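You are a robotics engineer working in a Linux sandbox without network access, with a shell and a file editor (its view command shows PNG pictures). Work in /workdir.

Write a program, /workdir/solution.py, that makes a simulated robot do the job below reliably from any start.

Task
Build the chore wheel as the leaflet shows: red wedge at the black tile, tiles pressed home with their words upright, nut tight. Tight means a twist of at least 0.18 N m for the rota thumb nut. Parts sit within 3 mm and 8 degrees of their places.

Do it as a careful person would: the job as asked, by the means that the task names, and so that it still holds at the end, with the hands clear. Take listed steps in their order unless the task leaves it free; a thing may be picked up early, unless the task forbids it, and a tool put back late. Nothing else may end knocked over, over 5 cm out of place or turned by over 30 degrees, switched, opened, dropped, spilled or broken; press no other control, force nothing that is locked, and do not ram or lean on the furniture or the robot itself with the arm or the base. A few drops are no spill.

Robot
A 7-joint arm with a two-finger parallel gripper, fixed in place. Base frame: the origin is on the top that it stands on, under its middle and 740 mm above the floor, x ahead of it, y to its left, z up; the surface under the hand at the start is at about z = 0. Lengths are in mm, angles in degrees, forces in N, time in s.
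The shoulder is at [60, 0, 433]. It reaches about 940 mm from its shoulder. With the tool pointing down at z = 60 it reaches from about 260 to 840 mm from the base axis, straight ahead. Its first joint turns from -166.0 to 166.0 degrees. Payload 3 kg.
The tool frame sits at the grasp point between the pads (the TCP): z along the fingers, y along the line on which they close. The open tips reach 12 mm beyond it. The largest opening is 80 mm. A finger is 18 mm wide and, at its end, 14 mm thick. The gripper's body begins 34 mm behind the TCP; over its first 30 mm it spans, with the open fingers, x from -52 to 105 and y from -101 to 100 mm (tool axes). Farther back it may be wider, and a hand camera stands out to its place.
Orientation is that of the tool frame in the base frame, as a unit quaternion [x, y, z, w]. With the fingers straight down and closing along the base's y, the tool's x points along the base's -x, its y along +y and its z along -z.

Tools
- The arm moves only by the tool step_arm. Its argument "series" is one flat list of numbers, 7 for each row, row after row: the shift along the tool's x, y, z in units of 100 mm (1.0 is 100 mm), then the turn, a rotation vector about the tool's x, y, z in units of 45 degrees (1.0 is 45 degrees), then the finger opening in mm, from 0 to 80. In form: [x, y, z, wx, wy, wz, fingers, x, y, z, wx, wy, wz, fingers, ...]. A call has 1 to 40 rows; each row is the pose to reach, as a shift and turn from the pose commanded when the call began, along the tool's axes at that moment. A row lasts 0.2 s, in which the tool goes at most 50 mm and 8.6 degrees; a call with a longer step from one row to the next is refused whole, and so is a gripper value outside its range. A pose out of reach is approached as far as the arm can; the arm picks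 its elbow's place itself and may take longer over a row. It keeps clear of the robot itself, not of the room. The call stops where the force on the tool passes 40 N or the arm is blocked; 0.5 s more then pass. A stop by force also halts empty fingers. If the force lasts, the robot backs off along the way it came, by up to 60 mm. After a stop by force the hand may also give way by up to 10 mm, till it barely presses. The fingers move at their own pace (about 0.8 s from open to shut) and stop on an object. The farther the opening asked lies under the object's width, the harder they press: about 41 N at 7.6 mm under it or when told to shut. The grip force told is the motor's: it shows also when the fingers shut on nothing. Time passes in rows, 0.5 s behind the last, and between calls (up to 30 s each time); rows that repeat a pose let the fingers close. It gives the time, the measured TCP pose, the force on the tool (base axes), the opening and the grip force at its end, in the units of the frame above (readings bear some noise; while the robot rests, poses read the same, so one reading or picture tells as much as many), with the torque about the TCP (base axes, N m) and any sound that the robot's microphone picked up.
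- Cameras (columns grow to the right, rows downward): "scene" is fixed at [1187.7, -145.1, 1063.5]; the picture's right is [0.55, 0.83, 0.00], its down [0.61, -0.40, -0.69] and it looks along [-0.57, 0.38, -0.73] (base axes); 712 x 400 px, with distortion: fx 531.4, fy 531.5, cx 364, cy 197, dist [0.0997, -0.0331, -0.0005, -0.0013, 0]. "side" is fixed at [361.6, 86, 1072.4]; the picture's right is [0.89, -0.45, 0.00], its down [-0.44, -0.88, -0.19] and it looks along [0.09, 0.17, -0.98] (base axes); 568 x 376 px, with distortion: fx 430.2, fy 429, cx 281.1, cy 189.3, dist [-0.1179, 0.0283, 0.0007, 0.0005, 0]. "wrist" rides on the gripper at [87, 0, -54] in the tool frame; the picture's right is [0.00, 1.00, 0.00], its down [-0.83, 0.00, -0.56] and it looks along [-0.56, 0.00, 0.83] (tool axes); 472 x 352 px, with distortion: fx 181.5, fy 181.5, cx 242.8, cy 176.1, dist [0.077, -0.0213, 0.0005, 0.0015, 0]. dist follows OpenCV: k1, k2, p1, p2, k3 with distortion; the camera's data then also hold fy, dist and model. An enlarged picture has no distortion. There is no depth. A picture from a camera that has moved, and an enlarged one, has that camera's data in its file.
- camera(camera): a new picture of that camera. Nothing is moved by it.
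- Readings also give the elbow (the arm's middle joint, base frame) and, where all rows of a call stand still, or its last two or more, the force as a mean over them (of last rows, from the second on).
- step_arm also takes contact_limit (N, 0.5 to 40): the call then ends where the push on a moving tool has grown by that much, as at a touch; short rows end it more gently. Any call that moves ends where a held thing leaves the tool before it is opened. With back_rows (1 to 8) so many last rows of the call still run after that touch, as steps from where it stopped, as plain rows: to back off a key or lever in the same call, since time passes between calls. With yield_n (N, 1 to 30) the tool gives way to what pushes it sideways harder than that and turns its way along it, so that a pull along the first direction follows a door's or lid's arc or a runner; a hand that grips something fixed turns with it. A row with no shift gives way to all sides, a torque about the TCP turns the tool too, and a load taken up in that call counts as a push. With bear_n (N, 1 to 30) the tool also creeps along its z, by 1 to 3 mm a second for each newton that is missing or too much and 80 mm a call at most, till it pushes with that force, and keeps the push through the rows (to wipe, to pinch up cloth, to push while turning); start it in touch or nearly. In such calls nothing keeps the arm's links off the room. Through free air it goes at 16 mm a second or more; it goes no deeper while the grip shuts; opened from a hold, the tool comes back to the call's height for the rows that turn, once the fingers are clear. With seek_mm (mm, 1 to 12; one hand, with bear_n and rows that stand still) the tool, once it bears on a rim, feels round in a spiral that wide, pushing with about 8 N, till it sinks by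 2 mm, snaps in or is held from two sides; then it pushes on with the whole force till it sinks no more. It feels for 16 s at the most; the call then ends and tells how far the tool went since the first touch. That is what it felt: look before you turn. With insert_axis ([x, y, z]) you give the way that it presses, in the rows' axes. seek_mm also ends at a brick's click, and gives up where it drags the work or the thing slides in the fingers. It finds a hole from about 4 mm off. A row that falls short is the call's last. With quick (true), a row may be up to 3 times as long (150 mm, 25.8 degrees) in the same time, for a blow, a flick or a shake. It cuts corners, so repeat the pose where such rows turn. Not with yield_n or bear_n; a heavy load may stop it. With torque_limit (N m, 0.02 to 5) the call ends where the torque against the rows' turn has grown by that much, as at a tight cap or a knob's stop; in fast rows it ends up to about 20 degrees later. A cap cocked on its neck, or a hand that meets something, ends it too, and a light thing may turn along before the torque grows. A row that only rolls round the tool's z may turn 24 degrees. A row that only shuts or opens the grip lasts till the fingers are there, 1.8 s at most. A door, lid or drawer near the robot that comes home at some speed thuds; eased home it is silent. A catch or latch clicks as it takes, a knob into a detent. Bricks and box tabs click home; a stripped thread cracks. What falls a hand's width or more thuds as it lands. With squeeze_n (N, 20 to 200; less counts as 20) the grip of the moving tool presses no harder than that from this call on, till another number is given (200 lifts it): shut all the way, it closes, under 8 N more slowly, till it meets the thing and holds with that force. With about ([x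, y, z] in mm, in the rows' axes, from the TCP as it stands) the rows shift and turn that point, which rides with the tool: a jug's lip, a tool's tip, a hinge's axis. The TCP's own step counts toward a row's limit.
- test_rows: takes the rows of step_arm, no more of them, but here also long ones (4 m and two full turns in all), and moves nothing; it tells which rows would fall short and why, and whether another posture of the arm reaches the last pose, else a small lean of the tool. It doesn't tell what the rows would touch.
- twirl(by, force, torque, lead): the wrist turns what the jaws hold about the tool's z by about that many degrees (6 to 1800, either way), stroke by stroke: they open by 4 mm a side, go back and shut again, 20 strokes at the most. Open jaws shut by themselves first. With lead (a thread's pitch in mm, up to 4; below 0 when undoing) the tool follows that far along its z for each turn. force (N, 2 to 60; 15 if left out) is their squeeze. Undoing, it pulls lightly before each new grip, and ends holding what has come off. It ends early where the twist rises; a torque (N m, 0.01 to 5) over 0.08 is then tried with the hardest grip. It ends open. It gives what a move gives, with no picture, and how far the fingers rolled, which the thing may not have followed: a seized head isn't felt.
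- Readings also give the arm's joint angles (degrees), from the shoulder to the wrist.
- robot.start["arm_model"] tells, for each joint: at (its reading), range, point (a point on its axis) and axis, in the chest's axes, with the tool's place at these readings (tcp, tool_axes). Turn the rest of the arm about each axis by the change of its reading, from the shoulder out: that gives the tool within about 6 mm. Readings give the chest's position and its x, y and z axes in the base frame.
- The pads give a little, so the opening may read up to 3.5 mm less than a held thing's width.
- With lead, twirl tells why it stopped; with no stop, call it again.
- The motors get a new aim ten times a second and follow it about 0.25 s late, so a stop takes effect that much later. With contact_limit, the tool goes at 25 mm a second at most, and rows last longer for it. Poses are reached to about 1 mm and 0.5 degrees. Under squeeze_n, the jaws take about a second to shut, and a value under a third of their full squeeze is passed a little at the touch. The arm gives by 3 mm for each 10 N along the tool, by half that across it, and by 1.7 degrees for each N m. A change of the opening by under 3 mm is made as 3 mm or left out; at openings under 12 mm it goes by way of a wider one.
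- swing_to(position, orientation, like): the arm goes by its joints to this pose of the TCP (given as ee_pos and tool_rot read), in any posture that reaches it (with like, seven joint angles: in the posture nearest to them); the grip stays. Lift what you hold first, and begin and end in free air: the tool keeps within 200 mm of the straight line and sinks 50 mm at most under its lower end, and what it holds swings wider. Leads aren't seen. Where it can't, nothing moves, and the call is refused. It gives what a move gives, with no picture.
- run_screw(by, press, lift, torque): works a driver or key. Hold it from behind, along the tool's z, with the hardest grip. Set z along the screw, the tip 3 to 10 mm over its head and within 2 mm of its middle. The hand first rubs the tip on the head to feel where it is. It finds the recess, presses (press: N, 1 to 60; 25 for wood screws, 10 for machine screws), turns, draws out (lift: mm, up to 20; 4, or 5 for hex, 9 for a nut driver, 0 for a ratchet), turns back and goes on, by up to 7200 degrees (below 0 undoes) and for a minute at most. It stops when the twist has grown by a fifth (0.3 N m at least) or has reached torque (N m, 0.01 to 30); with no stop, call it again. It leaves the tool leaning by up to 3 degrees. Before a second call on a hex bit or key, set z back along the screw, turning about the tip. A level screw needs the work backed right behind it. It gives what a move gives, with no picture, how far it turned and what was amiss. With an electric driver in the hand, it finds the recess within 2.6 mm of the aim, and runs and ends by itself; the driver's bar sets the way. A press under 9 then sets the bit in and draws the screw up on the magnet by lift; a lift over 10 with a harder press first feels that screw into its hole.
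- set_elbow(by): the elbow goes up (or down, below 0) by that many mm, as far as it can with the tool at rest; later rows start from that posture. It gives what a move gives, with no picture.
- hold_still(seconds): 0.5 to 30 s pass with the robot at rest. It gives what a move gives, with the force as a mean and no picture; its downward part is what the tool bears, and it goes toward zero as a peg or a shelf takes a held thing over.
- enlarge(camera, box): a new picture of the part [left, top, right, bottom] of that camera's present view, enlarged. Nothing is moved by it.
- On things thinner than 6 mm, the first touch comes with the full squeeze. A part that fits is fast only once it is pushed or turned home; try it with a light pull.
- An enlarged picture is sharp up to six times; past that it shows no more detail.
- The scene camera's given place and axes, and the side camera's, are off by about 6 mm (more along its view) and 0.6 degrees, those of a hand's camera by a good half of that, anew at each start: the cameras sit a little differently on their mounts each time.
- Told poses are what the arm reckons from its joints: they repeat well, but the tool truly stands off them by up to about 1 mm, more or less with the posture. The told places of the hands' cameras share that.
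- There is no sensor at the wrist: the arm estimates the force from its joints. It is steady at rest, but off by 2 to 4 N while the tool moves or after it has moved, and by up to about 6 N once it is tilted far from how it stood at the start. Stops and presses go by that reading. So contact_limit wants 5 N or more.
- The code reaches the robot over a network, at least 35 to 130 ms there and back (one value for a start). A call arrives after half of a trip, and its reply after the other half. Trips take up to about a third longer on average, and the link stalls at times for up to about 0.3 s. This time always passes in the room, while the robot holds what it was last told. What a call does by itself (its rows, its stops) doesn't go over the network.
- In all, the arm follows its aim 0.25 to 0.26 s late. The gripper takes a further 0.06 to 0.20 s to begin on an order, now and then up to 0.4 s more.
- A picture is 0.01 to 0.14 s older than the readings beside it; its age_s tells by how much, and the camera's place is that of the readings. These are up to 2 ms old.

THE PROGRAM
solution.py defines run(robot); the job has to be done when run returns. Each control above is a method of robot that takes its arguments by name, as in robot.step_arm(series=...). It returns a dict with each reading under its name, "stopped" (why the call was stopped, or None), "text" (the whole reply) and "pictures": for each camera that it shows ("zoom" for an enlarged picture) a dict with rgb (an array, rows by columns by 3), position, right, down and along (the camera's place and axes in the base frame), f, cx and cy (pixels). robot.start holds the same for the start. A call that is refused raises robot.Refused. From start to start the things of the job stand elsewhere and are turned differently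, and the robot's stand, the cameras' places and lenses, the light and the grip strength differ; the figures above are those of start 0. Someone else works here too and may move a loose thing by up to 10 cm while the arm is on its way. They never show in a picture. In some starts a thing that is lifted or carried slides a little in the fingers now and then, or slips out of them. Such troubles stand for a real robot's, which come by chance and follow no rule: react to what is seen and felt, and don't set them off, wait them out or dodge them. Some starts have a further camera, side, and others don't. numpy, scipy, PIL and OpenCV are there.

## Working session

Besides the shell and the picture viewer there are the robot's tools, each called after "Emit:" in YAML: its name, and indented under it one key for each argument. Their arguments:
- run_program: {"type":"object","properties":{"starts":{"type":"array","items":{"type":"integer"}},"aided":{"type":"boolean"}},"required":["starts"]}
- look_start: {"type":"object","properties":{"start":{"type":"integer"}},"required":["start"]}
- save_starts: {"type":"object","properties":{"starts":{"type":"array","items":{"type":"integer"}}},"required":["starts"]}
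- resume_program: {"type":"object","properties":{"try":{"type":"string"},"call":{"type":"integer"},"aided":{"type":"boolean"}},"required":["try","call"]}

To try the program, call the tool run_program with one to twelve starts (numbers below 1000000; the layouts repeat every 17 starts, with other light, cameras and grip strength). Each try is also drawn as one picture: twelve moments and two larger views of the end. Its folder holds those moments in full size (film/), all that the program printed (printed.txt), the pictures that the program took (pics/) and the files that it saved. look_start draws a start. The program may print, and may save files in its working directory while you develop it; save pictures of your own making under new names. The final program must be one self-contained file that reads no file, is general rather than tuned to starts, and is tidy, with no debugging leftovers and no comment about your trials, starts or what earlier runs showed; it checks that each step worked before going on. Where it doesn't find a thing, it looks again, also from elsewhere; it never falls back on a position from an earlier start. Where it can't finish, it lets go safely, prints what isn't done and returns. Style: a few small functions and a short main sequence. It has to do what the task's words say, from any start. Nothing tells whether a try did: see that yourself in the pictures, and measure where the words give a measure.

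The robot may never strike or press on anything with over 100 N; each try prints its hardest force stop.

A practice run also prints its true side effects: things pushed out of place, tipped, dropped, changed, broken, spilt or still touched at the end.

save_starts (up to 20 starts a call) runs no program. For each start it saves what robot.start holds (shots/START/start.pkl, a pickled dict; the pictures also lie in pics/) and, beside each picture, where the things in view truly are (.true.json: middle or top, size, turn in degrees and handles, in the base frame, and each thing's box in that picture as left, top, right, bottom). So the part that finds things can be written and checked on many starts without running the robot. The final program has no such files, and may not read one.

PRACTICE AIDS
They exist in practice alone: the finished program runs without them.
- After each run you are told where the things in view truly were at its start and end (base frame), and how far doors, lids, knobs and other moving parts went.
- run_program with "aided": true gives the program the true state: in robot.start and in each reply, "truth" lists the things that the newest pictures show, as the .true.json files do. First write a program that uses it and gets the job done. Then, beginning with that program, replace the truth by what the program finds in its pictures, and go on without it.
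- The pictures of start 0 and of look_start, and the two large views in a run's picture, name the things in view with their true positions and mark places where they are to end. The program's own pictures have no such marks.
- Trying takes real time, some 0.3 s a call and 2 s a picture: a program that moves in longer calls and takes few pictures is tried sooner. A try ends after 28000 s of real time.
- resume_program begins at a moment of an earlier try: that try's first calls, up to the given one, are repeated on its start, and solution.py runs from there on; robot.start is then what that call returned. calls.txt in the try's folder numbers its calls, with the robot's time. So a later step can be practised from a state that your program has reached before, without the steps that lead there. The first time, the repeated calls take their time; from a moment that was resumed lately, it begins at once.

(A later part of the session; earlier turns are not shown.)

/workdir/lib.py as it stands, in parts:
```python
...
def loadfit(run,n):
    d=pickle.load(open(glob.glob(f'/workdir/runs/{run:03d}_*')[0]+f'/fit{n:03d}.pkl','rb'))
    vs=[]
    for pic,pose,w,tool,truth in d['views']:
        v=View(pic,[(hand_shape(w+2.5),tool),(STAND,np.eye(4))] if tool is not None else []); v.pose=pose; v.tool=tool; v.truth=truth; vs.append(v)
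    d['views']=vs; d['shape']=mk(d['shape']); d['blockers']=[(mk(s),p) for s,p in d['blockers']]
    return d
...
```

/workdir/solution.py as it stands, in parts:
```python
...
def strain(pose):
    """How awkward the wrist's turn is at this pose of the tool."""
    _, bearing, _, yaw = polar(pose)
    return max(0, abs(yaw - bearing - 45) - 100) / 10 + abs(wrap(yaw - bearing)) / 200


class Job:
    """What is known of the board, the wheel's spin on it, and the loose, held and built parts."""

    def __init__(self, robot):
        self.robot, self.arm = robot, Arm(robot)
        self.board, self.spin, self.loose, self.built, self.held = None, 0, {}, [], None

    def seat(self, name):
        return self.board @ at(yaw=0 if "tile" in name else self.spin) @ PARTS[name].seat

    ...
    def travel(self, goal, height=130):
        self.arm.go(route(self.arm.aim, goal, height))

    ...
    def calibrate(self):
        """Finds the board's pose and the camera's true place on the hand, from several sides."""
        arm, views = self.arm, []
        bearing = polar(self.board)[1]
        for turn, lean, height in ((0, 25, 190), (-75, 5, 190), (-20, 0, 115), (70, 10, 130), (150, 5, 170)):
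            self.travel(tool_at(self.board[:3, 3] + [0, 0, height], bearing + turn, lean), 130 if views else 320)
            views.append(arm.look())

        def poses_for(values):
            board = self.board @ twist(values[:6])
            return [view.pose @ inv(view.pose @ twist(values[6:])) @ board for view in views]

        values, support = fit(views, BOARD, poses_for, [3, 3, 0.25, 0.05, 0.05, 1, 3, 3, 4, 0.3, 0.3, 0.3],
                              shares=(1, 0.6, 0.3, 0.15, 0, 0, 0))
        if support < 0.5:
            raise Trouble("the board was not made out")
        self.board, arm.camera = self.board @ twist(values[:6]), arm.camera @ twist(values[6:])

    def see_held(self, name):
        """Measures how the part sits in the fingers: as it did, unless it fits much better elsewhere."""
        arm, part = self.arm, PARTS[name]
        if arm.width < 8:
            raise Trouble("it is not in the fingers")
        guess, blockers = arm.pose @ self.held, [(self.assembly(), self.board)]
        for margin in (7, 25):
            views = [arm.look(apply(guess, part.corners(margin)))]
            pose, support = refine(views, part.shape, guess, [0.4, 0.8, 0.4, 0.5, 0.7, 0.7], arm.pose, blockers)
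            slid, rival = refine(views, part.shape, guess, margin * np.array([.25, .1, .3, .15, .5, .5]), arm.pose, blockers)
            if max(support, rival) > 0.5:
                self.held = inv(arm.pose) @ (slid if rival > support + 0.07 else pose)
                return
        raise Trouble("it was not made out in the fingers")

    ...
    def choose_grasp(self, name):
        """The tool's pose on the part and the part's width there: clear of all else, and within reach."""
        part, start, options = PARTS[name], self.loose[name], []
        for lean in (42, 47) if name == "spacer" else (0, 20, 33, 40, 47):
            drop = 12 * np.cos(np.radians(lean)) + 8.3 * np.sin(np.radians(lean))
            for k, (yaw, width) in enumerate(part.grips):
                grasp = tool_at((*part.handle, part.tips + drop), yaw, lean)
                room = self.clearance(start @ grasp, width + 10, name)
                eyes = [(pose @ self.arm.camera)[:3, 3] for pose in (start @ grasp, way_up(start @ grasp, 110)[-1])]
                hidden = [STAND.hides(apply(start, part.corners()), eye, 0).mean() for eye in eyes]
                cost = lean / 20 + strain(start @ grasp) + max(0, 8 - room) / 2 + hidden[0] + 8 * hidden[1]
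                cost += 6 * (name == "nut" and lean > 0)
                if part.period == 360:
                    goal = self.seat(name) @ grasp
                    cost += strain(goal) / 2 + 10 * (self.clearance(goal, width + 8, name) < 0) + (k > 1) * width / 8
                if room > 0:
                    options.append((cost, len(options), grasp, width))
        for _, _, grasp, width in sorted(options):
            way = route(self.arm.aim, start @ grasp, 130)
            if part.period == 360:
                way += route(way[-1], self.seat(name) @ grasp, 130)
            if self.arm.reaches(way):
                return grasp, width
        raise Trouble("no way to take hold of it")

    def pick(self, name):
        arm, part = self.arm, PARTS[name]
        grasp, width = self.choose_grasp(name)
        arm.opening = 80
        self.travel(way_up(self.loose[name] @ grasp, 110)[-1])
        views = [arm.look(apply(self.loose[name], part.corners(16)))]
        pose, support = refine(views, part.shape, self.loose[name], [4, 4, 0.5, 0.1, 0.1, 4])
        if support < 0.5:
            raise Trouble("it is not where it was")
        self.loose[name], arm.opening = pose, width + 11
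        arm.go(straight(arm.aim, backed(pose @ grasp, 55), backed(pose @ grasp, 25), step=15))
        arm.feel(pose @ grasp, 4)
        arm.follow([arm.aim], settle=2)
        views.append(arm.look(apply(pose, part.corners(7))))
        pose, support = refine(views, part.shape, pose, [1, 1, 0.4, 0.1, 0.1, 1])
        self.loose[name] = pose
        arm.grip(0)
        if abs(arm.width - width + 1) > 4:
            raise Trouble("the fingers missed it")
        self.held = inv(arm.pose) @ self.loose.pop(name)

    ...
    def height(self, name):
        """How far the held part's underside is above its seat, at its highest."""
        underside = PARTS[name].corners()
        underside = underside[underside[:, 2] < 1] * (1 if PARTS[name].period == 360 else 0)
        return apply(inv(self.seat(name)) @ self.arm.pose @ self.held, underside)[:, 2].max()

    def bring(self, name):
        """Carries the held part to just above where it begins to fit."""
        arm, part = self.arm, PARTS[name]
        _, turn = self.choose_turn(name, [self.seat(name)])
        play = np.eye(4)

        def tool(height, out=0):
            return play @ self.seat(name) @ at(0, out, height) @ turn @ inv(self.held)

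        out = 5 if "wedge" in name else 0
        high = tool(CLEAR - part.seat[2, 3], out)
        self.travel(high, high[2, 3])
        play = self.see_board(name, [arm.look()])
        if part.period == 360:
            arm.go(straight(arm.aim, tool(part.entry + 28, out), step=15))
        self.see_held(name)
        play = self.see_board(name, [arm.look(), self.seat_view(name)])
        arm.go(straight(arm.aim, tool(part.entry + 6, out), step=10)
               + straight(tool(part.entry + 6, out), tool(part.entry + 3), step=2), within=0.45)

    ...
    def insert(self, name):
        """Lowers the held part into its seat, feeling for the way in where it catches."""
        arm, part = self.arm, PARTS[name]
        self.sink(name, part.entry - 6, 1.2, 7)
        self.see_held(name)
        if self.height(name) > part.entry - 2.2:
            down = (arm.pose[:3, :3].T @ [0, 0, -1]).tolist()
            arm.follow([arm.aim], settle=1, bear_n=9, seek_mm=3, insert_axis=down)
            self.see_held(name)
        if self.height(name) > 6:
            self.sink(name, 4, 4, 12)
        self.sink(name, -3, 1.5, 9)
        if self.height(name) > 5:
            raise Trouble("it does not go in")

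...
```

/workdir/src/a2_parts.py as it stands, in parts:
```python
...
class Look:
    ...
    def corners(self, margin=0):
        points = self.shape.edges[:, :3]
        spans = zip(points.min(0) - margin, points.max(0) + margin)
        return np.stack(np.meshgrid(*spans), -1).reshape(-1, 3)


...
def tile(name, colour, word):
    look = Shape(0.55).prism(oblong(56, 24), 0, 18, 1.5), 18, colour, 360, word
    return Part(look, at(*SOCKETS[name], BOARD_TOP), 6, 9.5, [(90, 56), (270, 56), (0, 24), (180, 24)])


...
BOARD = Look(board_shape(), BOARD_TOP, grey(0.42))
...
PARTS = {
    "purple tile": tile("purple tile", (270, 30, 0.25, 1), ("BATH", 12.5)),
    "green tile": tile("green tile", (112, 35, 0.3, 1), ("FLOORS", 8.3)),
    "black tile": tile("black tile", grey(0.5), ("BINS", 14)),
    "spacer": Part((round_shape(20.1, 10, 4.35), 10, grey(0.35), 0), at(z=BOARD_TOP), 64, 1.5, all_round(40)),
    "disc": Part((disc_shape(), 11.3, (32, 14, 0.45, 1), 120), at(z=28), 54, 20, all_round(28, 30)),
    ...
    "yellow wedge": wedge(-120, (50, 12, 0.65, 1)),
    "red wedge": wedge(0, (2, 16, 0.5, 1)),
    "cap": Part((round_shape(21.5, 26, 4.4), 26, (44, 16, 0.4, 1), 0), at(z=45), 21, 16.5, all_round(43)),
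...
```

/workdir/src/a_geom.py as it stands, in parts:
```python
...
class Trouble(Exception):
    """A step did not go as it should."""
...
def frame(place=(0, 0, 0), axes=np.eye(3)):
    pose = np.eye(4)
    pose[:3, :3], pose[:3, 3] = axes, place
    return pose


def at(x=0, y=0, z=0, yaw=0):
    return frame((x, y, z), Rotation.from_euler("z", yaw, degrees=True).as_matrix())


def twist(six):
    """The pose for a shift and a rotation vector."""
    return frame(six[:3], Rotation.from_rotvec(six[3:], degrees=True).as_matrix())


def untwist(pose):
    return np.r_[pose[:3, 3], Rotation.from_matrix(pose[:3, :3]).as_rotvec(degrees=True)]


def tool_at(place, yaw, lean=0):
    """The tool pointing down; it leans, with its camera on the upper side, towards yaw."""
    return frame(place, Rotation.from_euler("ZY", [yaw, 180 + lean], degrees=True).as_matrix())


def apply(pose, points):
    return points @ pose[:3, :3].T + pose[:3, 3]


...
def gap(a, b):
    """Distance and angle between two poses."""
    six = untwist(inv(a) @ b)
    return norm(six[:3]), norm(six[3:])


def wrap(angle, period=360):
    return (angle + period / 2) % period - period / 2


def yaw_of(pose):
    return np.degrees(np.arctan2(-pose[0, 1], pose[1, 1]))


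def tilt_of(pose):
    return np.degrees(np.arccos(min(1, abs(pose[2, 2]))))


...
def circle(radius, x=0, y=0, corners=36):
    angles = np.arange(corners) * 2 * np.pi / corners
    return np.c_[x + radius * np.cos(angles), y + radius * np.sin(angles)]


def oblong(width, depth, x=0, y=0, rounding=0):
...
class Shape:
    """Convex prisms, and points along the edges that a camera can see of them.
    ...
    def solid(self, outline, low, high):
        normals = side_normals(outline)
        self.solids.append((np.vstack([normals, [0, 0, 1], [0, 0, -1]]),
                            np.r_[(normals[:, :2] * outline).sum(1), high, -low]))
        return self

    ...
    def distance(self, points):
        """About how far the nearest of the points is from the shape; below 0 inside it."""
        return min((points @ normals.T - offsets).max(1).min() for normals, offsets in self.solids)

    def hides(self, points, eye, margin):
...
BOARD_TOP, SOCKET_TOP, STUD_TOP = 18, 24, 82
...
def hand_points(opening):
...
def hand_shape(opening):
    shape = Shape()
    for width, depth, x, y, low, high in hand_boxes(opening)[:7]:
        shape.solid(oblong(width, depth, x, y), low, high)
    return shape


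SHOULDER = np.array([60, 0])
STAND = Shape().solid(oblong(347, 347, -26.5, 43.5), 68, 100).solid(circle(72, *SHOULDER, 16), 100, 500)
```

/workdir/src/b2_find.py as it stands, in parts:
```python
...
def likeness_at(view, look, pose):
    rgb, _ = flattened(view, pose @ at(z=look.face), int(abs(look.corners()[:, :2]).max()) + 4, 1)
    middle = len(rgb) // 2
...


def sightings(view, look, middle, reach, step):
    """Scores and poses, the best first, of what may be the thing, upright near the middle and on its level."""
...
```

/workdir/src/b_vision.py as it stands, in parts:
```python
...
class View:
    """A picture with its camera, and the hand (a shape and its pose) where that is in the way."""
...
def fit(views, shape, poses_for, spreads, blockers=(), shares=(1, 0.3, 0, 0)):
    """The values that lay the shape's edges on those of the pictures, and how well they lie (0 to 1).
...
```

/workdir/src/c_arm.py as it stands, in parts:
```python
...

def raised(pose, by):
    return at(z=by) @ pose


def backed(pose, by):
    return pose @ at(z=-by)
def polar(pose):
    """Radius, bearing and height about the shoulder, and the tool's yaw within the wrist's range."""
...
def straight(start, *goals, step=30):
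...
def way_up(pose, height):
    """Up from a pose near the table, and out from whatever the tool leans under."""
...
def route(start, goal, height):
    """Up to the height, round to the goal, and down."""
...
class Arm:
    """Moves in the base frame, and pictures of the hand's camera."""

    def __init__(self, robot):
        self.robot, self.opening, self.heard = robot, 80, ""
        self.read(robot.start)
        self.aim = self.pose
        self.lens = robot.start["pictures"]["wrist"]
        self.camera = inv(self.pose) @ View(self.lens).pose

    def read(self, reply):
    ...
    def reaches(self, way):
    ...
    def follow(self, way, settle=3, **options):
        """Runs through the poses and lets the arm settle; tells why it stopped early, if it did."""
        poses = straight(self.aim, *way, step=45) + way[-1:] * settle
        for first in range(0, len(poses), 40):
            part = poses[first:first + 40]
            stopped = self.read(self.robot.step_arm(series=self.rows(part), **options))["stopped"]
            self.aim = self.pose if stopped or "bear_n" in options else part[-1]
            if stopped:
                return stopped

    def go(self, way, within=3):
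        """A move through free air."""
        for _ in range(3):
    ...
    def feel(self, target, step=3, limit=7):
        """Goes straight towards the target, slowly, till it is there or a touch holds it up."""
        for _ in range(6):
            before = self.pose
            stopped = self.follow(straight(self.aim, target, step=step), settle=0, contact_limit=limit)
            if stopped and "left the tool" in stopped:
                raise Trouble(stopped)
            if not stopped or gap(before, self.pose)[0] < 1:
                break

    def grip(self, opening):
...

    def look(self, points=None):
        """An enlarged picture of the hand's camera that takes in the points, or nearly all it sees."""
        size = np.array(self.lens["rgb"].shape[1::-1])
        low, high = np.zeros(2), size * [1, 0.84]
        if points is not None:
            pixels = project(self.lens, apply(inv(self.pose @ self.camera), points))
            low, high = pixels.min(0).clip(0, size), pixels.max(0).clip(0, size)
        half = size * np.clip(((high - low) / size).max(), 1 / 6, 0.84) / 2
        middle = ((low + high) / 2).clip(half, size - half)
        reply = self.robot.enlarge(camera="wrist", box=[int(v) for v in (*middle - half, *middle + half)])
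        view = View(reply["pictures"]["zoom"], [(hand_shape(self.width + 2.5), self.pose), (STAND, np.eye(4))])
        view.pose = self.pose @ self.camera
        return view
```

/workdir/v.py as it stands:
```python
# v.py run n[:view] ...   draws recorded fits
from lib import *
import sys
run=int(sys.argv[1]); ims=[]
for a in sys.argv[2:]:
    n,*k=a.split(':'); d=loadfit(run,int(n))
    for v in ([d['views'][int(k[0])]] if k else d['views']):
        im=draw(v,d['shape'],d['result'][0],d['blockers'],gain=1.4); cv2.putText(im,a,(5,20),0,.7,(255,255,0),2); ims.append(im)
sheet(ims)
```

View /tmp/m.jpg

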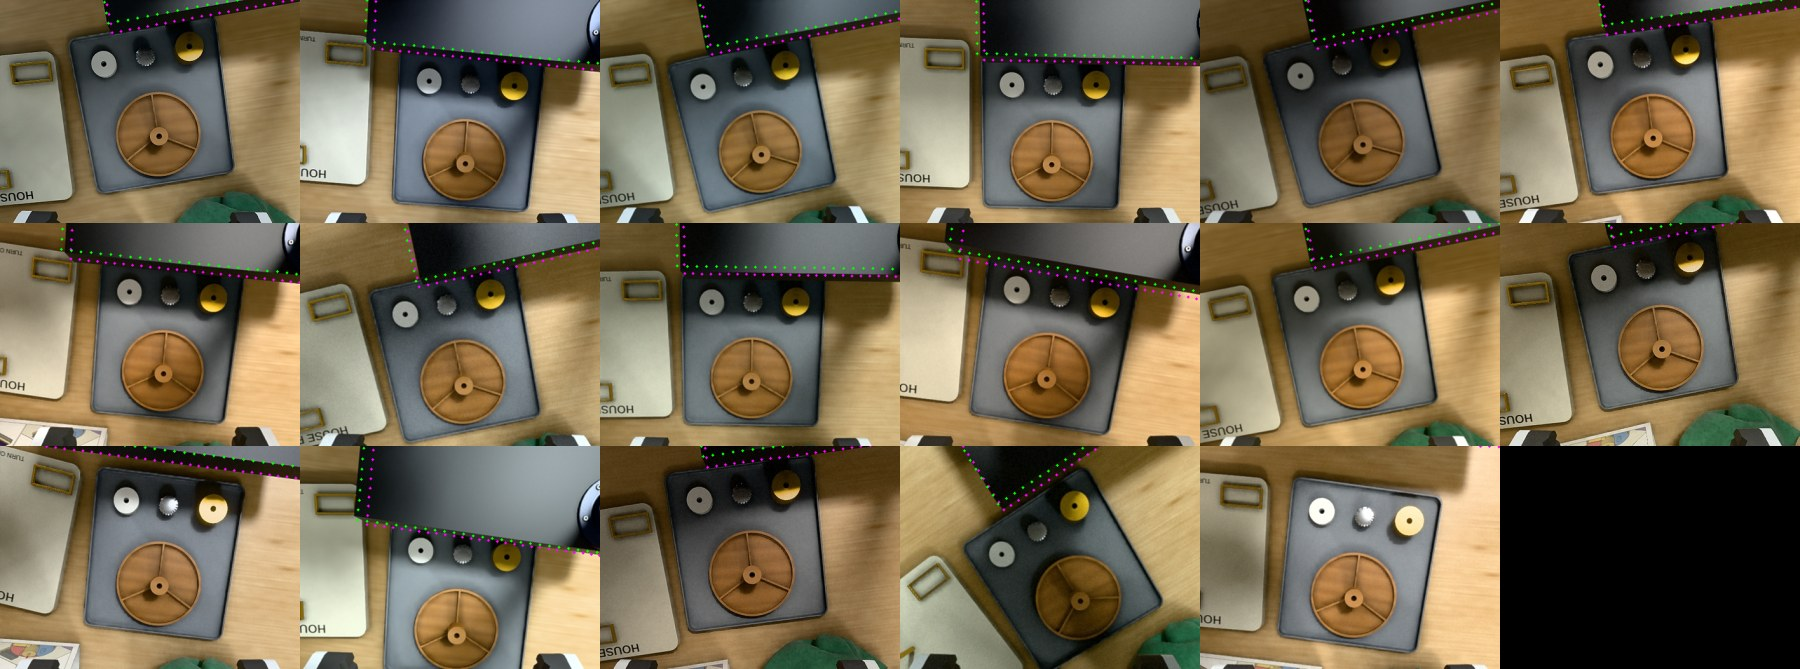

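```bash
cd /workdir && cp -r src src_v1 && python3 - <<'E'
s=open('src/c_arm.py').read()
s=s.replace('''            self.aim = self.pose if stopped or "bear_n" in options else part[-1]
            if stopped:
                return stopped
''','''            self.aim = self.pose if stopped or "bear_n" in options else part[-1]
            if stopped and "left the tool" in stopped:
                raise Trouble("it slipped out of the fingers")
            if stopped:
                return stopped
''')
s=s.replace('''            if stopped and "left the tool" in stopped:
                raise Trouble(stopped)
            if not stopped or''','''            if not stopped or''')
s=s.replace('''    def look(self, points=None):''','''    def travel(self, goal, height=130, within=3):
        self.go(route(self.aim, goal, max(height, min(self.aim[2, 3], OVERLOOK) if self.aim[2, 3] > 250 else 0)), within)

    def twirl(self, by):
        """Turns the nut in the jaws; tells whether the twist has risen to that of a tight nut."""
        self.read(self.robot.twirl(by=by, force=15, torque=TIGHT, lead=PITCH * np.sign(by)))
        self.aim, self.opening = self.pose, 0 if self.reply["grasp_force"] > 2 else self.width
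        return "rose to the torque" in self.reply["text"]

    def overlook(self, spot, side=0):
        """A picture of the table round the spot from high above, or None if the arm cannot get there."""
        stances = [(0, 28), (80, 28), (150, 28), (-70, 28)]
        for turn, lean in stances[side % 4:] + stances[:side % 4] + [(0, 0)]:
            tool = tool_at((0, 0, 0), polar(frame(spot))[1] + turn, lean)
            eye = tool @ self.camera
            sight = eye[:3, :3] @ [0, -0.15, 1]
            tool[:3, 3] = spot + sight / sight[2] * (OVERLOOK - spot[2] + eye[2, 3]) - eye[:3, 3]
            if STAND.distance(apply(tool, hand_points(80))) > 40 and self.reaches(route(self.aim, tool, OVERLOOK)):
                self.travel(tool, OVERLOOK, within=10)
                return self.look(spot + np.c_[circle(SIGHT, corners=8), np.zeros(8)])

    def look(self, points=None):''')
s=s.replace('''
def raised(pose, by):''','''
OVERLOOK, SIGHT = 300, 230
PITCH, TIGHT = 1.25, 0.3


def raised(pose, by):''',1)
open('src/c_arm.py','w').write(s)
s=open('src/a_geom.py').read()
s+='''LEAFLET = Shape().add(Shape().solid(oblong(560, 200, 0, 100), 0, 310), twist([0, 165, 0, -29, 0, 0]))
'''
open('src/a_geom.py','w').write(s)
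E
cat > src/d_job.py <<'E'


# ---------------------------------------------------------------- what is where

FINDING_ORDER = sorted(PARTS, key=lambda name: (name in ("black tile", "nut"), name != "disc"))
SEARCH_SPOTS = [(x, y) for y in (10, -170, 130) for x in (-270, 270, 0)]
LEVELS = 3, BOARD_TOP, 38


def pivot_at(pose, point):
    return frame(apply(pose, np.array(point, float)))


class World:
    """What is known of the board, the wheel's spin on it, and the loose, held and built parts."""

    def __init__(self, arm):
        self.arm, self.board, self.leaflet, self.spin = arm, None, None, 0
        self.loose, self.last_seen, self.built, self.held = {}, {}, [], None

    def seat(self, name):
        return self.board @ at(yaw=0 if "tile" in name else self.spin) @ PARTS[name].seat

    def assembly(self, *kinds):
        """The board with all that is built on it, or just the built things of these kinds."""
        shape = Shape().add(BOARD.shape, np.eye(4)) if not kinds or "board" in kinds else Shape()
        for name in self.built:
            if not kinds or name.split()[-1] in kinds:
                shape.add(PARTS[name].shape, inv(self.board) @ self.seat(name))
        return shape

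    def clearance(self, tool, opening, skip):
        """The room between the hand and all that is known, but for one loose part."""
        points = apply(tool, hand_points(opening))
        things = [(self.assembly(), self.board), (LEAFLET, self.leaflet)]
        things += [(PARTS[name].shape, pose) for name, pose in self.loose.items() if name != skip]
        rooms = [shape.distance(apply(inv(pose), points)) for shape, pose in things]
        return min(STAND.distance(points) - 4, 8 * (points[:, 2].min() + 0.5), *rooms)

    def height(self, name):
        """How far the held part's underside is above its seat, at its highest."""
        underside = PARTS[name].corners()
        underside = underside[underside[:, 2] < 1] * (PARTS[name].period == 360)
        return apply(inv(self.seat(name)) @ self.arm.pose @ self.held, underside)[:, 2].max()

    # ------------------------------------------------------------ the board

    def board_spots(self):
        """Where to look for the board: where it was, where the fixed cameras suggest, and all round."""
        if self.board is not None:
            yield self.board[:3, 3] * [1, 1, 0]
        view = View(self.arm.robot.camera(camera="scene")["pictures"]["scene"])
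        guesses = [refine([view], BOARD.shape, guess, [4, 4, 5, 0.3, 0.3, 2])
                   for _, guess in sightings(view, BOARD, np.array([200, 0, 0]), 900, 4)]
        for pose, _ in sorted(guesses, key=lambda guess: -guess[1])[:3]:
            yield pose[:3, 3] * [1, 1, 0]
        for bearing in (0, 35, -35, 70, -70):
            yield np.r_[SHOULDER, 0] + 450 * at(yaw=bearing)[:3, 0]

    def find_board(self, name=None):
        for side, spot in enumerate(self.board_spots()):
            view = self.arm.overlook(spot, side)
            for _, guess in sightings(view, BOARD, spot, 300, 2.5) if view else []:
                pose, support = refine([view], BOARD.shape, guess, [4, 4, 3, 0.2, 0.2, 2], blockers=self.in_hand(name))
                if support > 0.62:
                    old = np.eye(4) if self.board is None else self.board
                    self.board = at(*pose[:2, 3], old[2, 3], yaw_of(pose) - yaw_of(old)) @ frame(axes=old[:3, :3])
                    self.leaflet = self.board if self.leaflet is None else self.leaflet
                    return self.see_wheel([view], name, range(-60, 61, 15))
        raise Trouble("the board was not found")

    def calibrate(self):
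        """Finds the board's exact pose and the camera's true place on the hand, from several sides."""
        arm, views = self.arm, []
        bearing = polar(self.board)[1]
        for turn, lean, height in ((0, 25, 190), (-75, 5, 190), (-20, 0, 115), (70, 10, 130), (150, 5, 170)):
            arm.travel(tool_at(self.board[:3, 3] + [0, 0, height], bearing + turn, lean))
            views.append(arm.look())

        def poses_for(values):
            board = self.board @ twist(values[:6])
            return [view.pose @ inv(view.pose @ twist(values[6:])) @ board for view in views]

        values, support = fit(views, BOARD.shape, poses_for, [4, 4, 0.25, 0.05, 0.05, 1, 3, 3, 4, 0.3, 0.3, 0.3],
                              shares=(1, 0.6, 0.3, 0.15, 0, 0, 0))
        if support < 0.55:
            raise Trouble("the board was not made out")
        self.board, arm.camera = self.board @ twist(values[:6]), arm.camera @ twist(values[6:])

    def in_hand(self, name):
        return [] if self.held is None else [(PARTS[name].shape, self.arm.pose @ self.held)]

    def see_wheel(self, views, name, turns=(0,)):
        """Measures the wheel's spin; gives the shift by which it sits off the stud's axis."""
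        if "disc" not in self.built:
            return np.eye(4)
        wheel, middle = self.assembly("disc", "wedge"), pivot_at(self.board, (0, 0, 40))
        blockers = self.in_hand(name) + [(self.assembly("cap", "nut"), self.board)]
        fits = [refine(views, wheel, self.board @ at(yaw=turn), [0.4, 0.4, 0.4, 0.2, 0.2, 6], middle, blockers)
                for turn in turns]
        pose, _ = max(fits, key=lambda one: one[1] - gap(self.board, one[0])[1] / 1000)
        turn = yaw_of(inv(self.board) @ pose)
        self.spin += turn
        return pose @ inv(self.board @ at(yaw=turn))

    def see_board(self, name, views):
        """Measures the board anew, most of all at this part's seat; gives what see_wheel gives."""
        part = PARTS[name]
        blockers = self.in_hand(name) + [(self.assembly("disc", "wedge", "cap", "nut"), self.board)]
        board, support = refine(views, self.assembly("board", "tile"), self.board, [3, 3, 1, 0.15, 0.15, 1.5],
                                pivot_at(self.seat(name), (*part.handle, part.entry)), blockers)
        if support < 0.5:
            raise Trouble("the board is not where it was")
        self.board = board
        return self.see_wheel(views, name)

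    # ------------------------------------------------------------ the parts

    def recognise(self, name, guess, doubt):
        """Takes a close look for a loose part near the guess; notes its pose and gives the view if it is there."""
        part = PARTS[name]
        view = self.arm.look(apply(guess, part.corners(4 * doubt)))
        middle = guess @ at(*part.handle, part.face)
        pose, support = refine([view], part.shape, guess, [doubt, doubt, 0.8, 0.1, 0.1, 4], middle)
        tipped, rival = refine([view], part.shape, guess, [doubt, doubt, 6, 8, 8, 4], middle)
        if rival > support + 0.1:
            pose, support = tipped, rival
        if part.word:
            pose = max((pose, pose @ at(yaw=180)), key=lambda way: likeness_at(view, part, way))
        self.loose.pop(name, None)
        if support > (0.4 if part.word else 0.55) and likeness_at(view, part, pose) > 0.58:
            self.loose[name], self.last_seen[name] = pose, apply(pose, np.r_[part.handle, 0])
            return view

    def could_lie(self, name, pose):
        """Whether the part would rest on something there, and clear of all else."""
        middle = pose @ at(*PARTS[name].handle, 6)
        things = [(PARTS[other].shape, place) for other, place in self.loose.items()] + [(self.assembly(), self.board)]
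        room = min(shape.distance((inv(place) @ middle)[None, :3, 3]) for shape, place in things)
        return room > 0 and (pose[2, 3] < 10 or room < 20)

    def survey(self, spot, side=0, wanted=None):
        """Looks down on the spot and notes the loose parts that lie round it."""
        view = self.arm.overlook(spot * [1, 1, 0], side)
        if view is None:
            return
        self.loose = {name: pose for name, pose in self.loose.items() if norm(self.last_seen[name] - spot) > 130}
        for name in FINDING_ORDER:
            for level in LEVELS if name == wanted else LEVELS[:1]:
                if name not in self.loose and name not in self.built:
                    any(score > 0.55 and self.could_lie(name, guess) and self.recognise(name, guess, 2.5)
                        for score, guess in sightings(view, PARTS[name], np.r_[spot[:2], level], SIGHT, 1.5))

    def find(self, name):
        """Looks for a loose part where it was last seen, and then all round the board."""
        spots = [apply(self.board, np.array([x, y, 0])) for x, y in SEARCH_SPOTS]
        near = self.last_seen.get(name, self.board[:3, 3])
        for side, spot in enumerate([near, near] + sorted(spots, key=lambda spot: norm(spot - near))):
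            if name not in self.loose:
                self.survey(spot, side, name)
        if name not in self.loose:
            raise Trouble("it was not found")

    def see_held(self, name):
        """Measures how the part sits in the fingers: as it did, unless it fits much better elsewhere."""
        arm, part = self.arm, PARTS[name]
        if arm.width < 5:
            raise Trouble("it is not in the fingers")
        guess, blockers = arm.pose @ self.held, [(self.assembly(), self.board)]
        for margin in (7, 25):
            views = [arm.look(apply(guess, part.corners(margin)))]
            (pose, support), (slid, rival) = (refine(views, part.shape, guess, spreads, arm.pose, blockers) for spreads in (
                [0.4, 0.8, 0.4, 0.5, 0.7, 0.7], margin * np.array([0.25, 0.1, 0.3, 0.15, 0.5, 0.5])))
            if max(support, rival) > (0.6 if margin < 10 else 0.5):
                self.held = inv(arm.pose) @ (slid if rival > support + 0.07 else pose)
                return
        raise Trouble("it was not made out in the fingers")

    def see_seat(self, name):
        """Measures the board in a wide and a close picture of the part's seat; gives the wheel's shift and the views."""
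        part, seat = PARTS[name], self.seat(name)
        points = PARTS["disc"].corners(4) if "wedge" in name else part.corners(15)
        views = [self.arm.look(), self.arm.look(np.vstack([apply(raised(seat, z), points) for z in (0, part.entry)]))]
        return self.see_board(name, views), views

    def is_seated(self, name):
        """Looks whether the part, let go, sits in its place."""
        part = PARTS[name]
        _, views = self.see_seat(name)
        middle = self.seat(name) @ at(*part.handle)
        pose, support = refine(views, part.shape, self.seat(name), [1, 1, 2, 3, 3, 3], middle, [(self.assembly(), self.board)])
        off = untwist(inv(middle) @ pose @ at(*part.handle))
        self.last_seen[name] = middle[:3, 3]
        turned = part.period and abs(off[5]) > 5
        return support > 0.5 and norm(off[:2]) < 2.5 and off[2] < 1.8 and norm(off[3:5]) < 4.5 and not turned


# ---------------------------------------------------------------- the job

CARRY_HEIGHT, TRIES = 100, 7
NUT_RESTS = [(100, 55), (-100, 55), (100, 105), (-100, 105)]


def strain(tool):
    """How awkward the wrist's turn is at this pose of the tool."""
    _, bearing, _, yaw = polar(tool)
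    return max(0, abs(yaw - bearing - 45) - 100) / 10 + abs(wrap(yaw - bearing)) / 200


def grasp_on(part, yaw, lean=0):
    drop = 12 * np.cos(np.radians(lean)) + 8.3 * np.sin(np.radians(lean))
    return tool_at((*part.handle, part.tips + drop), yaw, lean)


class Job(World):
    """The steps of the assembly."""

    def __init__(self, arm):
        super().__init__(arm)
        self.taken_from, self.failures = None, 0

    def set_up(self):
        self.find_board()
        self.calibrate()
        for x, y in SEARCH_SPOTS[:2]:
            self.survey(apply(self.board, np.array([x, y, 0])))

    # ------------------------------------------------------------ picking up

    def grasp_cost(self, name, grasp, width):
        part, start = PARTS[name], self.loose[name]
        room = self.clearance(start @ grasp, width + 10, name)
        eyes = [(tool @ self.arm.camera)[:3, 3] for tool in (start @ grasp, way_up(start @ grasp, 110)[-1])]
        near, far = (STAND.hides(apply(start, part.corners()), eye, 0).mean() for eye in eyes)
        cost = tilt_of(grasp) / 20 + strain(start @ grasp) + max(0, 8 - room) / 2 + near + 8 * far
        cost += 6 * (name == "nut" and tilt_of(grasp) > 1)
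        if part.period == 360:
            goal = self.seat(name) @ grasp
            cost += strain(goal) / 2 + 10 * (self.clearance(goal, width + 8, name) < 0)
            cost += width / 8 * (abs(wrap(yaw_of(grasp) - 90, 180)) > 1)
        return cost if room > 0 else np.inf

    def choose_grasp(self, name):
        """The tool's pose on the part and the part's width there: clear of all else, and within reach."""
        part = PARTS[name]
        options = [(grasp_on(part, yaw, lean), width) for yaw, width in part.grips
                   for lean in ((42, 47) if name == "spacer" else (0, 20, 33, 40, 47))]
        costs = np.array([self.grasp_cost(name, *option) for option in options])
        for grasp, width in (options[k] for k in np.argsort(costs) if costs[k] < np.inf):
            way = route(self.arm.aim, self.loose[name] @ grasp, 130)
            if part.period == 360:
                way += route(way[-1], self.seat(name) @ grasp, 130)
            if self.arm.reaches(way):
                return grasp, width
        del self.loose[name]
        raise Trouble("there is no way to take hold of it")

    def pick(self, name):
        arm, part = self.arm, PARTS[name]
        arm.opening = 80
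        self.find(name)
        expected, (grasp, width) = self.loose[name], self.choose_grasp(name)
        arm.travel(way_up(expected @ grasp, 110)[-1])
        view = self.recognise(name, expected, 4)
        if view is None or max(gap(expected @ grasp, self.loose[name] @ grasp)) > 12:
            raise Trouble("it is not where it was")
        pose, arm.opening = self.loose.pop(name), width + 11
        arm.go(straight(arm.aim, backed(pose @ grasp, 55), backed(pose @ grasp, 25), step=15))
        arm.feel(pose @ grasp, 4)
        arm.follow([arm.aim], settle=2)
        if gap(arm.pose, pose @ grasp)[0] > 4:
            raise Trouble("the fingers met something")
        pose, _ = refine([view, arm.look(apply(pose, part.corners(7)))], part.shape, pose, [1, 1, 0.6, 0.1, 0.1, 1])
        arm.grip(0)
        if abs(arm.width - width + 1) > 4:
            raise Trouble("the fingers missed it")
        self.held, self.taken_from, self.failures = inv(arm.pose) @ pose, pose, 0

    def let_go(self, rise=60):
        arm = self.arm
        arm.grip(arm.width + 10)
        self.held = None
        arm.follow([raised(arm.aim, 4)], settle=0)
        arm.go([raised(arm.aim, rise - 4)], within=12)
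        arm.grip(80)

    def put_down(self, name, place):
        """Sets the held part down there, by touch."""
        goal = place @ inv(self.held)
        self.arm.travel(raised(goal, 15))
        self.arm.feel(raised(goal, -8), 1.5)
        self.let_go(60 if STAND.distance(raised(goal, 60)[None, :3, 3]) > 110 else 8)
        self.loose[name], self.last_seen[name] = place, place[:3, 3]

    # ------------------------------------------------------------ putting in place

    def choose_place(self, name, places):
        """The best of the places, and the turn that the part's symmetry allows, to bring the held part to."""
        options = [(place, at(yaw=turn)) for place in places for turn in np.arange(0, 360, PARTS[name].period or 15)]

        def cost(option):
            goal = option[0] @ option[1] @ inv(self.held)
            away = abs(wrap(yaw_of(goal) - yaw_of(self.leaflet) - 90)) if tilt_of(goal) > 10 else 180
            return strain(goal) + max(0, 6 - self.clearance(goal, self.arm.width + 8, name)) / 2 + max(0, 80 - away) / 40

        for place, turn in sorted(options, key=cost):
            goal = place @ turn @ inv(self.held)
            hover = raised(goal, CARRY_HEIGHT - place[2, 3])
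            if self.arm.reaches(route(self.arm.aim, hover, hover[2, 3]) + straight(hover, goal)):
                return place, turn
        raise Trouble("there is no way to its place")

    def bring(self, name):
        """Carries the held part to just above where it begins to fit."""
        arm, part, play = self.arm, PARTS[name], np.eye(4)
        _, turn = self.choose_place(name, [self.seat(name)])
        out = 5 if "wedge" in name else 0

        def tool(height, out=0):
            return play @ self.seat(name) @ at(0, out, height) @ turn @ inv(self.held)

        high = tool(CARRY_HEIGHT - part.seat[2, 3], out)
        arm.travel(high, high[2, 3])
        play = self.see_board(name, [arm.look()])
        if part.period == 360:
            arm.go(straight(arm.aim, tool(part.entry + 28, out), step=15))
        self.see_held(name)
        play, _ = self.see_seat(name)
        low = tool(part.entry + 6, out)
        arm.go(straight(arm.aim, low, step=10) + straight(low, tool(part.entry + 3), step=2), within=0.45)

    def sink(self, name, to, step, limit):
        self.arm.feel(raised(self.arm.pose, to - self.height(name)), step, limit)

    def insert(self, name):
        """Lowers the held part into its seat, feeling for the way in where it catches."""
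        arm, part = self.arm, PARTS[name]
        self.sink(name, part.entry - 6, 1.2, 7)
        self.see_held(name)
        if self.height(name) > part.entry - 2.2:
            arm.follow([arm.aim], settle=1, bear_n=9, seek_mm=3, insert_axis=(-arm.pose[2, :3]).tolist())
            self.see_held(name)
        if self.height(name) > 6:
            self.sink(name, 4, 4, 12)
        self.sink(name, -3, 1.5, 9)
        if self.height(name) > 5:
            raise Trouble("it does not go in")

    def press(self):
        """Pushes down till the tile snaps home; tells whether it has."""
        arm = self.arm
        for limit in (22, 34):
            if "snap" not in arm.heard:
                arm.follow(straight(arm.aim, raised(arm.aim, -16), step=1.2), contact_limit=limit)
        return "snap" in arm.heard

    def press_with_tips(self, name):
        arm = self.arm
        arm.grip(0)
        arm.go([tool_at(apply(self.seat(name), np.array([0, 0, PARTS[name].face + 20])), yaw_of(arm.aim))])
        self.press()
        self.let_go()

    def fit_in(self, name):
        self.arm.heard = ""
        self.bring(name)
        self.insert(name)
        home = "tile" not in name or self.press()
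        self.let_go()
        if not home and self.is_seated(name) is not None:
            self.press_with_tips(name)

    # ------------------------------------------------------------ the wheel and its nut

    def straighten_wheel(self, within):
        """Turns the wheel by the red wedge's knob till that wedge is at the black tile."""
        arm, red = self.arm, PARTS["red wedge"]
        for _ in range(3):
            if abs(self.spin) < within:
                return
            seat = self.seat("red wedge")
            grasp = min((raised(grasp_on(red, yaw), 2) for yaw in (90, 270)), key=lambda grasp: strain(seat @ grasp))
            arm.opening = 26
            arm.travel(raised(seat @ grasp, 50))
            self.see_seat("red wedge")
            arm.feel(self.seat("red wedge") @ grasp, 3)
            arm.grip(0)
            spins = np.linspace(self.spin, 0, int(abs(self.spin) / 2) + 2)
            arm.follow([self.board @ at(yaw=spin) @ red.seat @ grasp for spin in spins], contact_limit=12)
            self.spin = yaw_of(inv(self.board) @ arm.pose @ inv(grasp))
            self.let_go()
            self.see_seat("red wedge")
        if abs(self.spin) > 7:
            raise Trouble("the wheel does not turn into place")

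    def nut_height(self):
        """How far the nut between the open jaws still is above its seat."""
        arm, nut, seat = self.arm, PARTS["nut"], self.seat("nut")
        guess = raised(seat, arm.pose[2, 3] - seat[2, 3] - nut.tips - 12)
        pose, support = refine([arm.look(apply(guess, nut.corners(10)))], nut.shape, guess, [0.5, 0.5, 2, 0.5, 0.5, 1])
        self.last_seen["nut"] = seat[:3, 3]
        if support < 0.5:
            raise Trouble("it has not stayed on the stud")
        return pose[2, 3] - seat[2, 3]

    def screw_on(self):
        arm = self.arm
        if tilt_of(self.held) > 8:
            place, turn = self.choose_place("nut", [self.board @ at(x, y, BOARD_TOP) for x, y in NUT_RESTS])
            self.put_down("nut", place @ turn)
            self.pick("nut")
        self.bring("nut")
        self.sink("nut", 6, 1.2, 7)
        self.held = None
        for _ in range(8):
            tight, height = arm.twirl(720), self.nut_height()
            if tight and height < 2.5:
                return self.let_go()
            if tight:
                arm.twirl(-1440)
                self.held = inv(arm.pose) @ raised(self.seat("nut"), self.nut_height())
                raise Trouble("it went on crooked")
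        raise Trouble("it does not get tight")

    # ------------------------------------------------------------ the steps, and trying again

    def add(self, name):
        if self.held is None:
            if name == "nut":
                self.straighten_wheel(3)
            self.pick(name)
        if name == "nut":
            self.screw_on()
        else:
            self.fit_in(name)
        if not self.is_seated(name):
            raise Trouble("it does not sit in its place")
        self.built.append(name)

    def back_out(self, name):
        """Comes clear of the work, and notes whether the part is still in the fingers."""
        arm = self.arm
        arm.follow([arm.aim], settle=2)
        if self.held is None:
            return arm.grip(arm.width + 10)
        pose = arm.pose @ self.held
        if arm.width < 5:
            self.held, self.last_seen[name] = None, apply(pose, np.r_[PARTS[name].handle, 0])
        elif gap(pose, self.board)[0] < 160 and pose[2, 3] < CARRY_HEIGHT:
            arm.feel(raised(arm.pose, CARRY_HEIGHT - pose[2, 3]), 5, 15)

    def recover(self, name):
        self.back_out(name)
        self.failures += 1
        if self.held is not None and self.failures > 1:
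            self.put_down(name, self.taken_from)
            del self.loose[name]
        if name in self.loose:
            return
        self.find_board(name)

    def keep_trying(self, step, *name):
        for attempt in range(TRIES):
            try:
                if attempt and name:
                    self.recover(*name)
                return step(*name)
            except (Trouble, self.arm.robot.Refused) as trouble:
                print(*name or ["setting up"], "-", trouble)
        raise Trouble("gave up")

    def stand_clear(self):
        """Sets down what is still held and takes the hand up out of the way."""
        name = next((name for name in PARTS if name not in self.built), None)
        self.back_out(name)
        if self.held is not None:
            self.put_down(name, self.taken_from)
        self.arm.travel(way_up(self.arm.aim, 200)[-1], within=20)
E
cat > src/e_main.py <<'E'


def run(robot):
    job = Job(Arm(robot))
    try:
        job.keep_trying(job.set_up)
        for name in PARTS:
            job.keep_trying(job.add, name)
        job.straighten_wheel(6)
        print("The chore wheel is built and its nut is tight.")
    except (Trouble, robot.Refused) as trouble:
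        print(f"Not done ({trouble}):", ", ".join(name for name in PARTS if name not in job.built) or "turning the wheel")
    try:
        job.stand_clear()
    except (Trouble, robot.Refused) as trouble:
        print("The hand could not be taken clear:", trouble)
E
cat > src/z_log.py <<'E'


np.set_printoptions(precision=2,suppress=True,linewidth=200)
import pickle, sys
_n=[0]; _job=[None]; _now=[None]
def _who(k=2):
    f=sys._getframe(k); out=[]
    while f and len(out)<3 and f.f_code.co_name not in ('run','keep_trying','add'):
        if not f.f_code.co_name.startswith(('_','<')): out.append(f.f_code.co_name)
        f=f.f_back
    return '<'.join(out)
def _S(s): return (s.solids,s.edges)
_refine=refine
def refine(views,shape,guess,spreads,pivot=None,blockers=(),**kw):
    r=_refine(views,shape,guess,spreads,pivot,blockers,**kw); _n[0]+=1
    pv=guess if pivot is None else pivot
    def pic(p): return {**p,'rgb':cv2.imencode('.png',p['rgb'])[1]}
    pickle.dump(dict(views=[(pic(v.picture),v.pose,getattr(v,'width',80),v.hand[0][1] if v.hand else None,None) for v in views],shape=_S(shape),guess=guess,spreads=spreads,pivot=pivot,blockers=[(_S(s),p) for s,p in blockers],kw=kw,result=r),open(f'fit{_n[0]:03d}.pkl','wb'))
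    print(f'  [{_n[0]}]',_who(),untwist(inv(pv)@r[0]@inv(guess)@pv),round(r[1],2))
    return r
_look=Arm.look
def _look2(self,*a,**k):
    v=_look(self,*a,**k); v.width=self.width; return v
Arm.look=_look2
_read=Arm.read
def _read2(self,reply):
    _read(self,reply); job=_job[0]; who=_who()
    if job:
        extra=[l for l in reply['text'].split('\n') if l.split(':')[0] not in ('clock','ee_pos','tool_rot','force','wrist_torque','width','grasp_force','joint angles','elbow','chest position','chest axes','mean force') and not l.startswith('joints allow')]
        rel=''
        if job.held is not None and _now[0]:
            part=PARTS[_now[0]]; H=at(*part.handle); rel=untwist(inv(job.seat(_now[0])@H)@self.pose@job.held@H)
        if extra or not who.startswith('follow<go') or (len(rel) and norm(rel[:2])<2 and rel[2]<part.entry+5):
            print('   ',who.replace('follow<',''),rel if len(rel) else self.pose[:3,3],'F',reply['force'],'w',reply['width'],'t',reply['clock'],' | '.join(extra)[:300].replace('the force on the tool changed by as much as was asked; the commanded pose now lies on the row\'s line, as far along as the tool got','touch'))
    return reply
Arm.read=_read2
def _wrap(cls,name,after):
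    f=getattr(cls,name)
    def _g(self,*a,**k):
        if isinstance(self,World): _job[0]=self
        r=f(self,*a,**k); after(self,r,*a); return r
    setattr(cls,name,_g)
def _cg(self,r,name):
    _now[0]=name; g,w=r; print('GRASP',name,'yaw',round(yaw_of(g)),'lean',round(tilt_of(g)),w,polar(self.loose[name]@g),'t',self.arm.reply['clock'])
_wrap(Job,'choose_grasp',_cg)
_wrap(World,'recognise',lambda s,r,name,g,d: print('SEEN' if r else 'NOT SEEN',name,(s.last_seen[name],round(yaw_of(s.loose[name]),1),round(tilt_of(s.loose[name]),1),round(likeness_at(r,PARTS[name],s.loose[name]),2)) if r else g[:3,3]))
_wrap(World,'find_board',lambda s,r,*a: print('BOARD',s.board[:3,3],yaw_of(s.board),'spin',s.spin))
_wrap(World,'calibrate',lambda s,r: print('CALIB',s.board[:3,3],yaw_of(s.board),s.arm.camera[:3,3]))
_wrap(World,'is_seated',lambda s,r,name: (print('SEATED' if r else 'NOT SEATED',name,'spin',round(s.spin,1),'t',s.arm.reply['clock']),print('STATE',repr((s.board.tolist(),float(s.spin),s.arm.camera.tolist(),s.leaflet.tolist(),{k:v.tolist() for k,v in s.loose.items()})),file=open('state.txt','a'))))
_wrap(Job,'nut_height',lambda s,r: print('NUT',round(r,2),s.arm.reply['wrist_torque']))
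_wrap(Arm,'overlook',lambda s,r,spot,*a: print('OVERLOOK',spot,r is not None,'t',s.reply['clock']))
E
cat > build.sh <<'E'
cd /workdir; cat src/a_geom.py src/a2_parts.py src/b_vision.py src/b2_find.py src/c_arm.py src/d_job.py src/e_main.py "$@" > solution.py; python3 -c "import solution"
E
python3 - <<'E'
s=open('/workdir/lib.py').read()
s=s.replace('''    for pic,pose,w,tool,truth in d['views']:
        v=View(pic,[(hand_shape(w+2.5)''','''    for pic,pose,w,tool,truth in d['views']:
        if pic['rgb'].ndim<3: pic['rgb']=cv2.imdecode(pic['rgb'],1)
        v=View(pic,[(hand_shape(w+2.5)''').replace("glob.glob(f'/workdir/runs/{run:03d}_*')[0]","glob.glob(f'/workdir/runs/{run:03d}_*' if isinstance(run,int) else f'/workdir/runs/*{run}')[-1]")
open('/workdir/lib.py','w').write(s)
s=open('/workdir/v.py').read().replace("run=int(sys.argv[1])","run=sys.argv[1]; run=int(run) if run.isdigit() else run")
open('/workdir/v.py','w').write(s)
E
sh build.sh src/z_log.py; df -h /workdir | tail -1
```

```text
/dev/vda        252G  2.1G   80G   3% /
```

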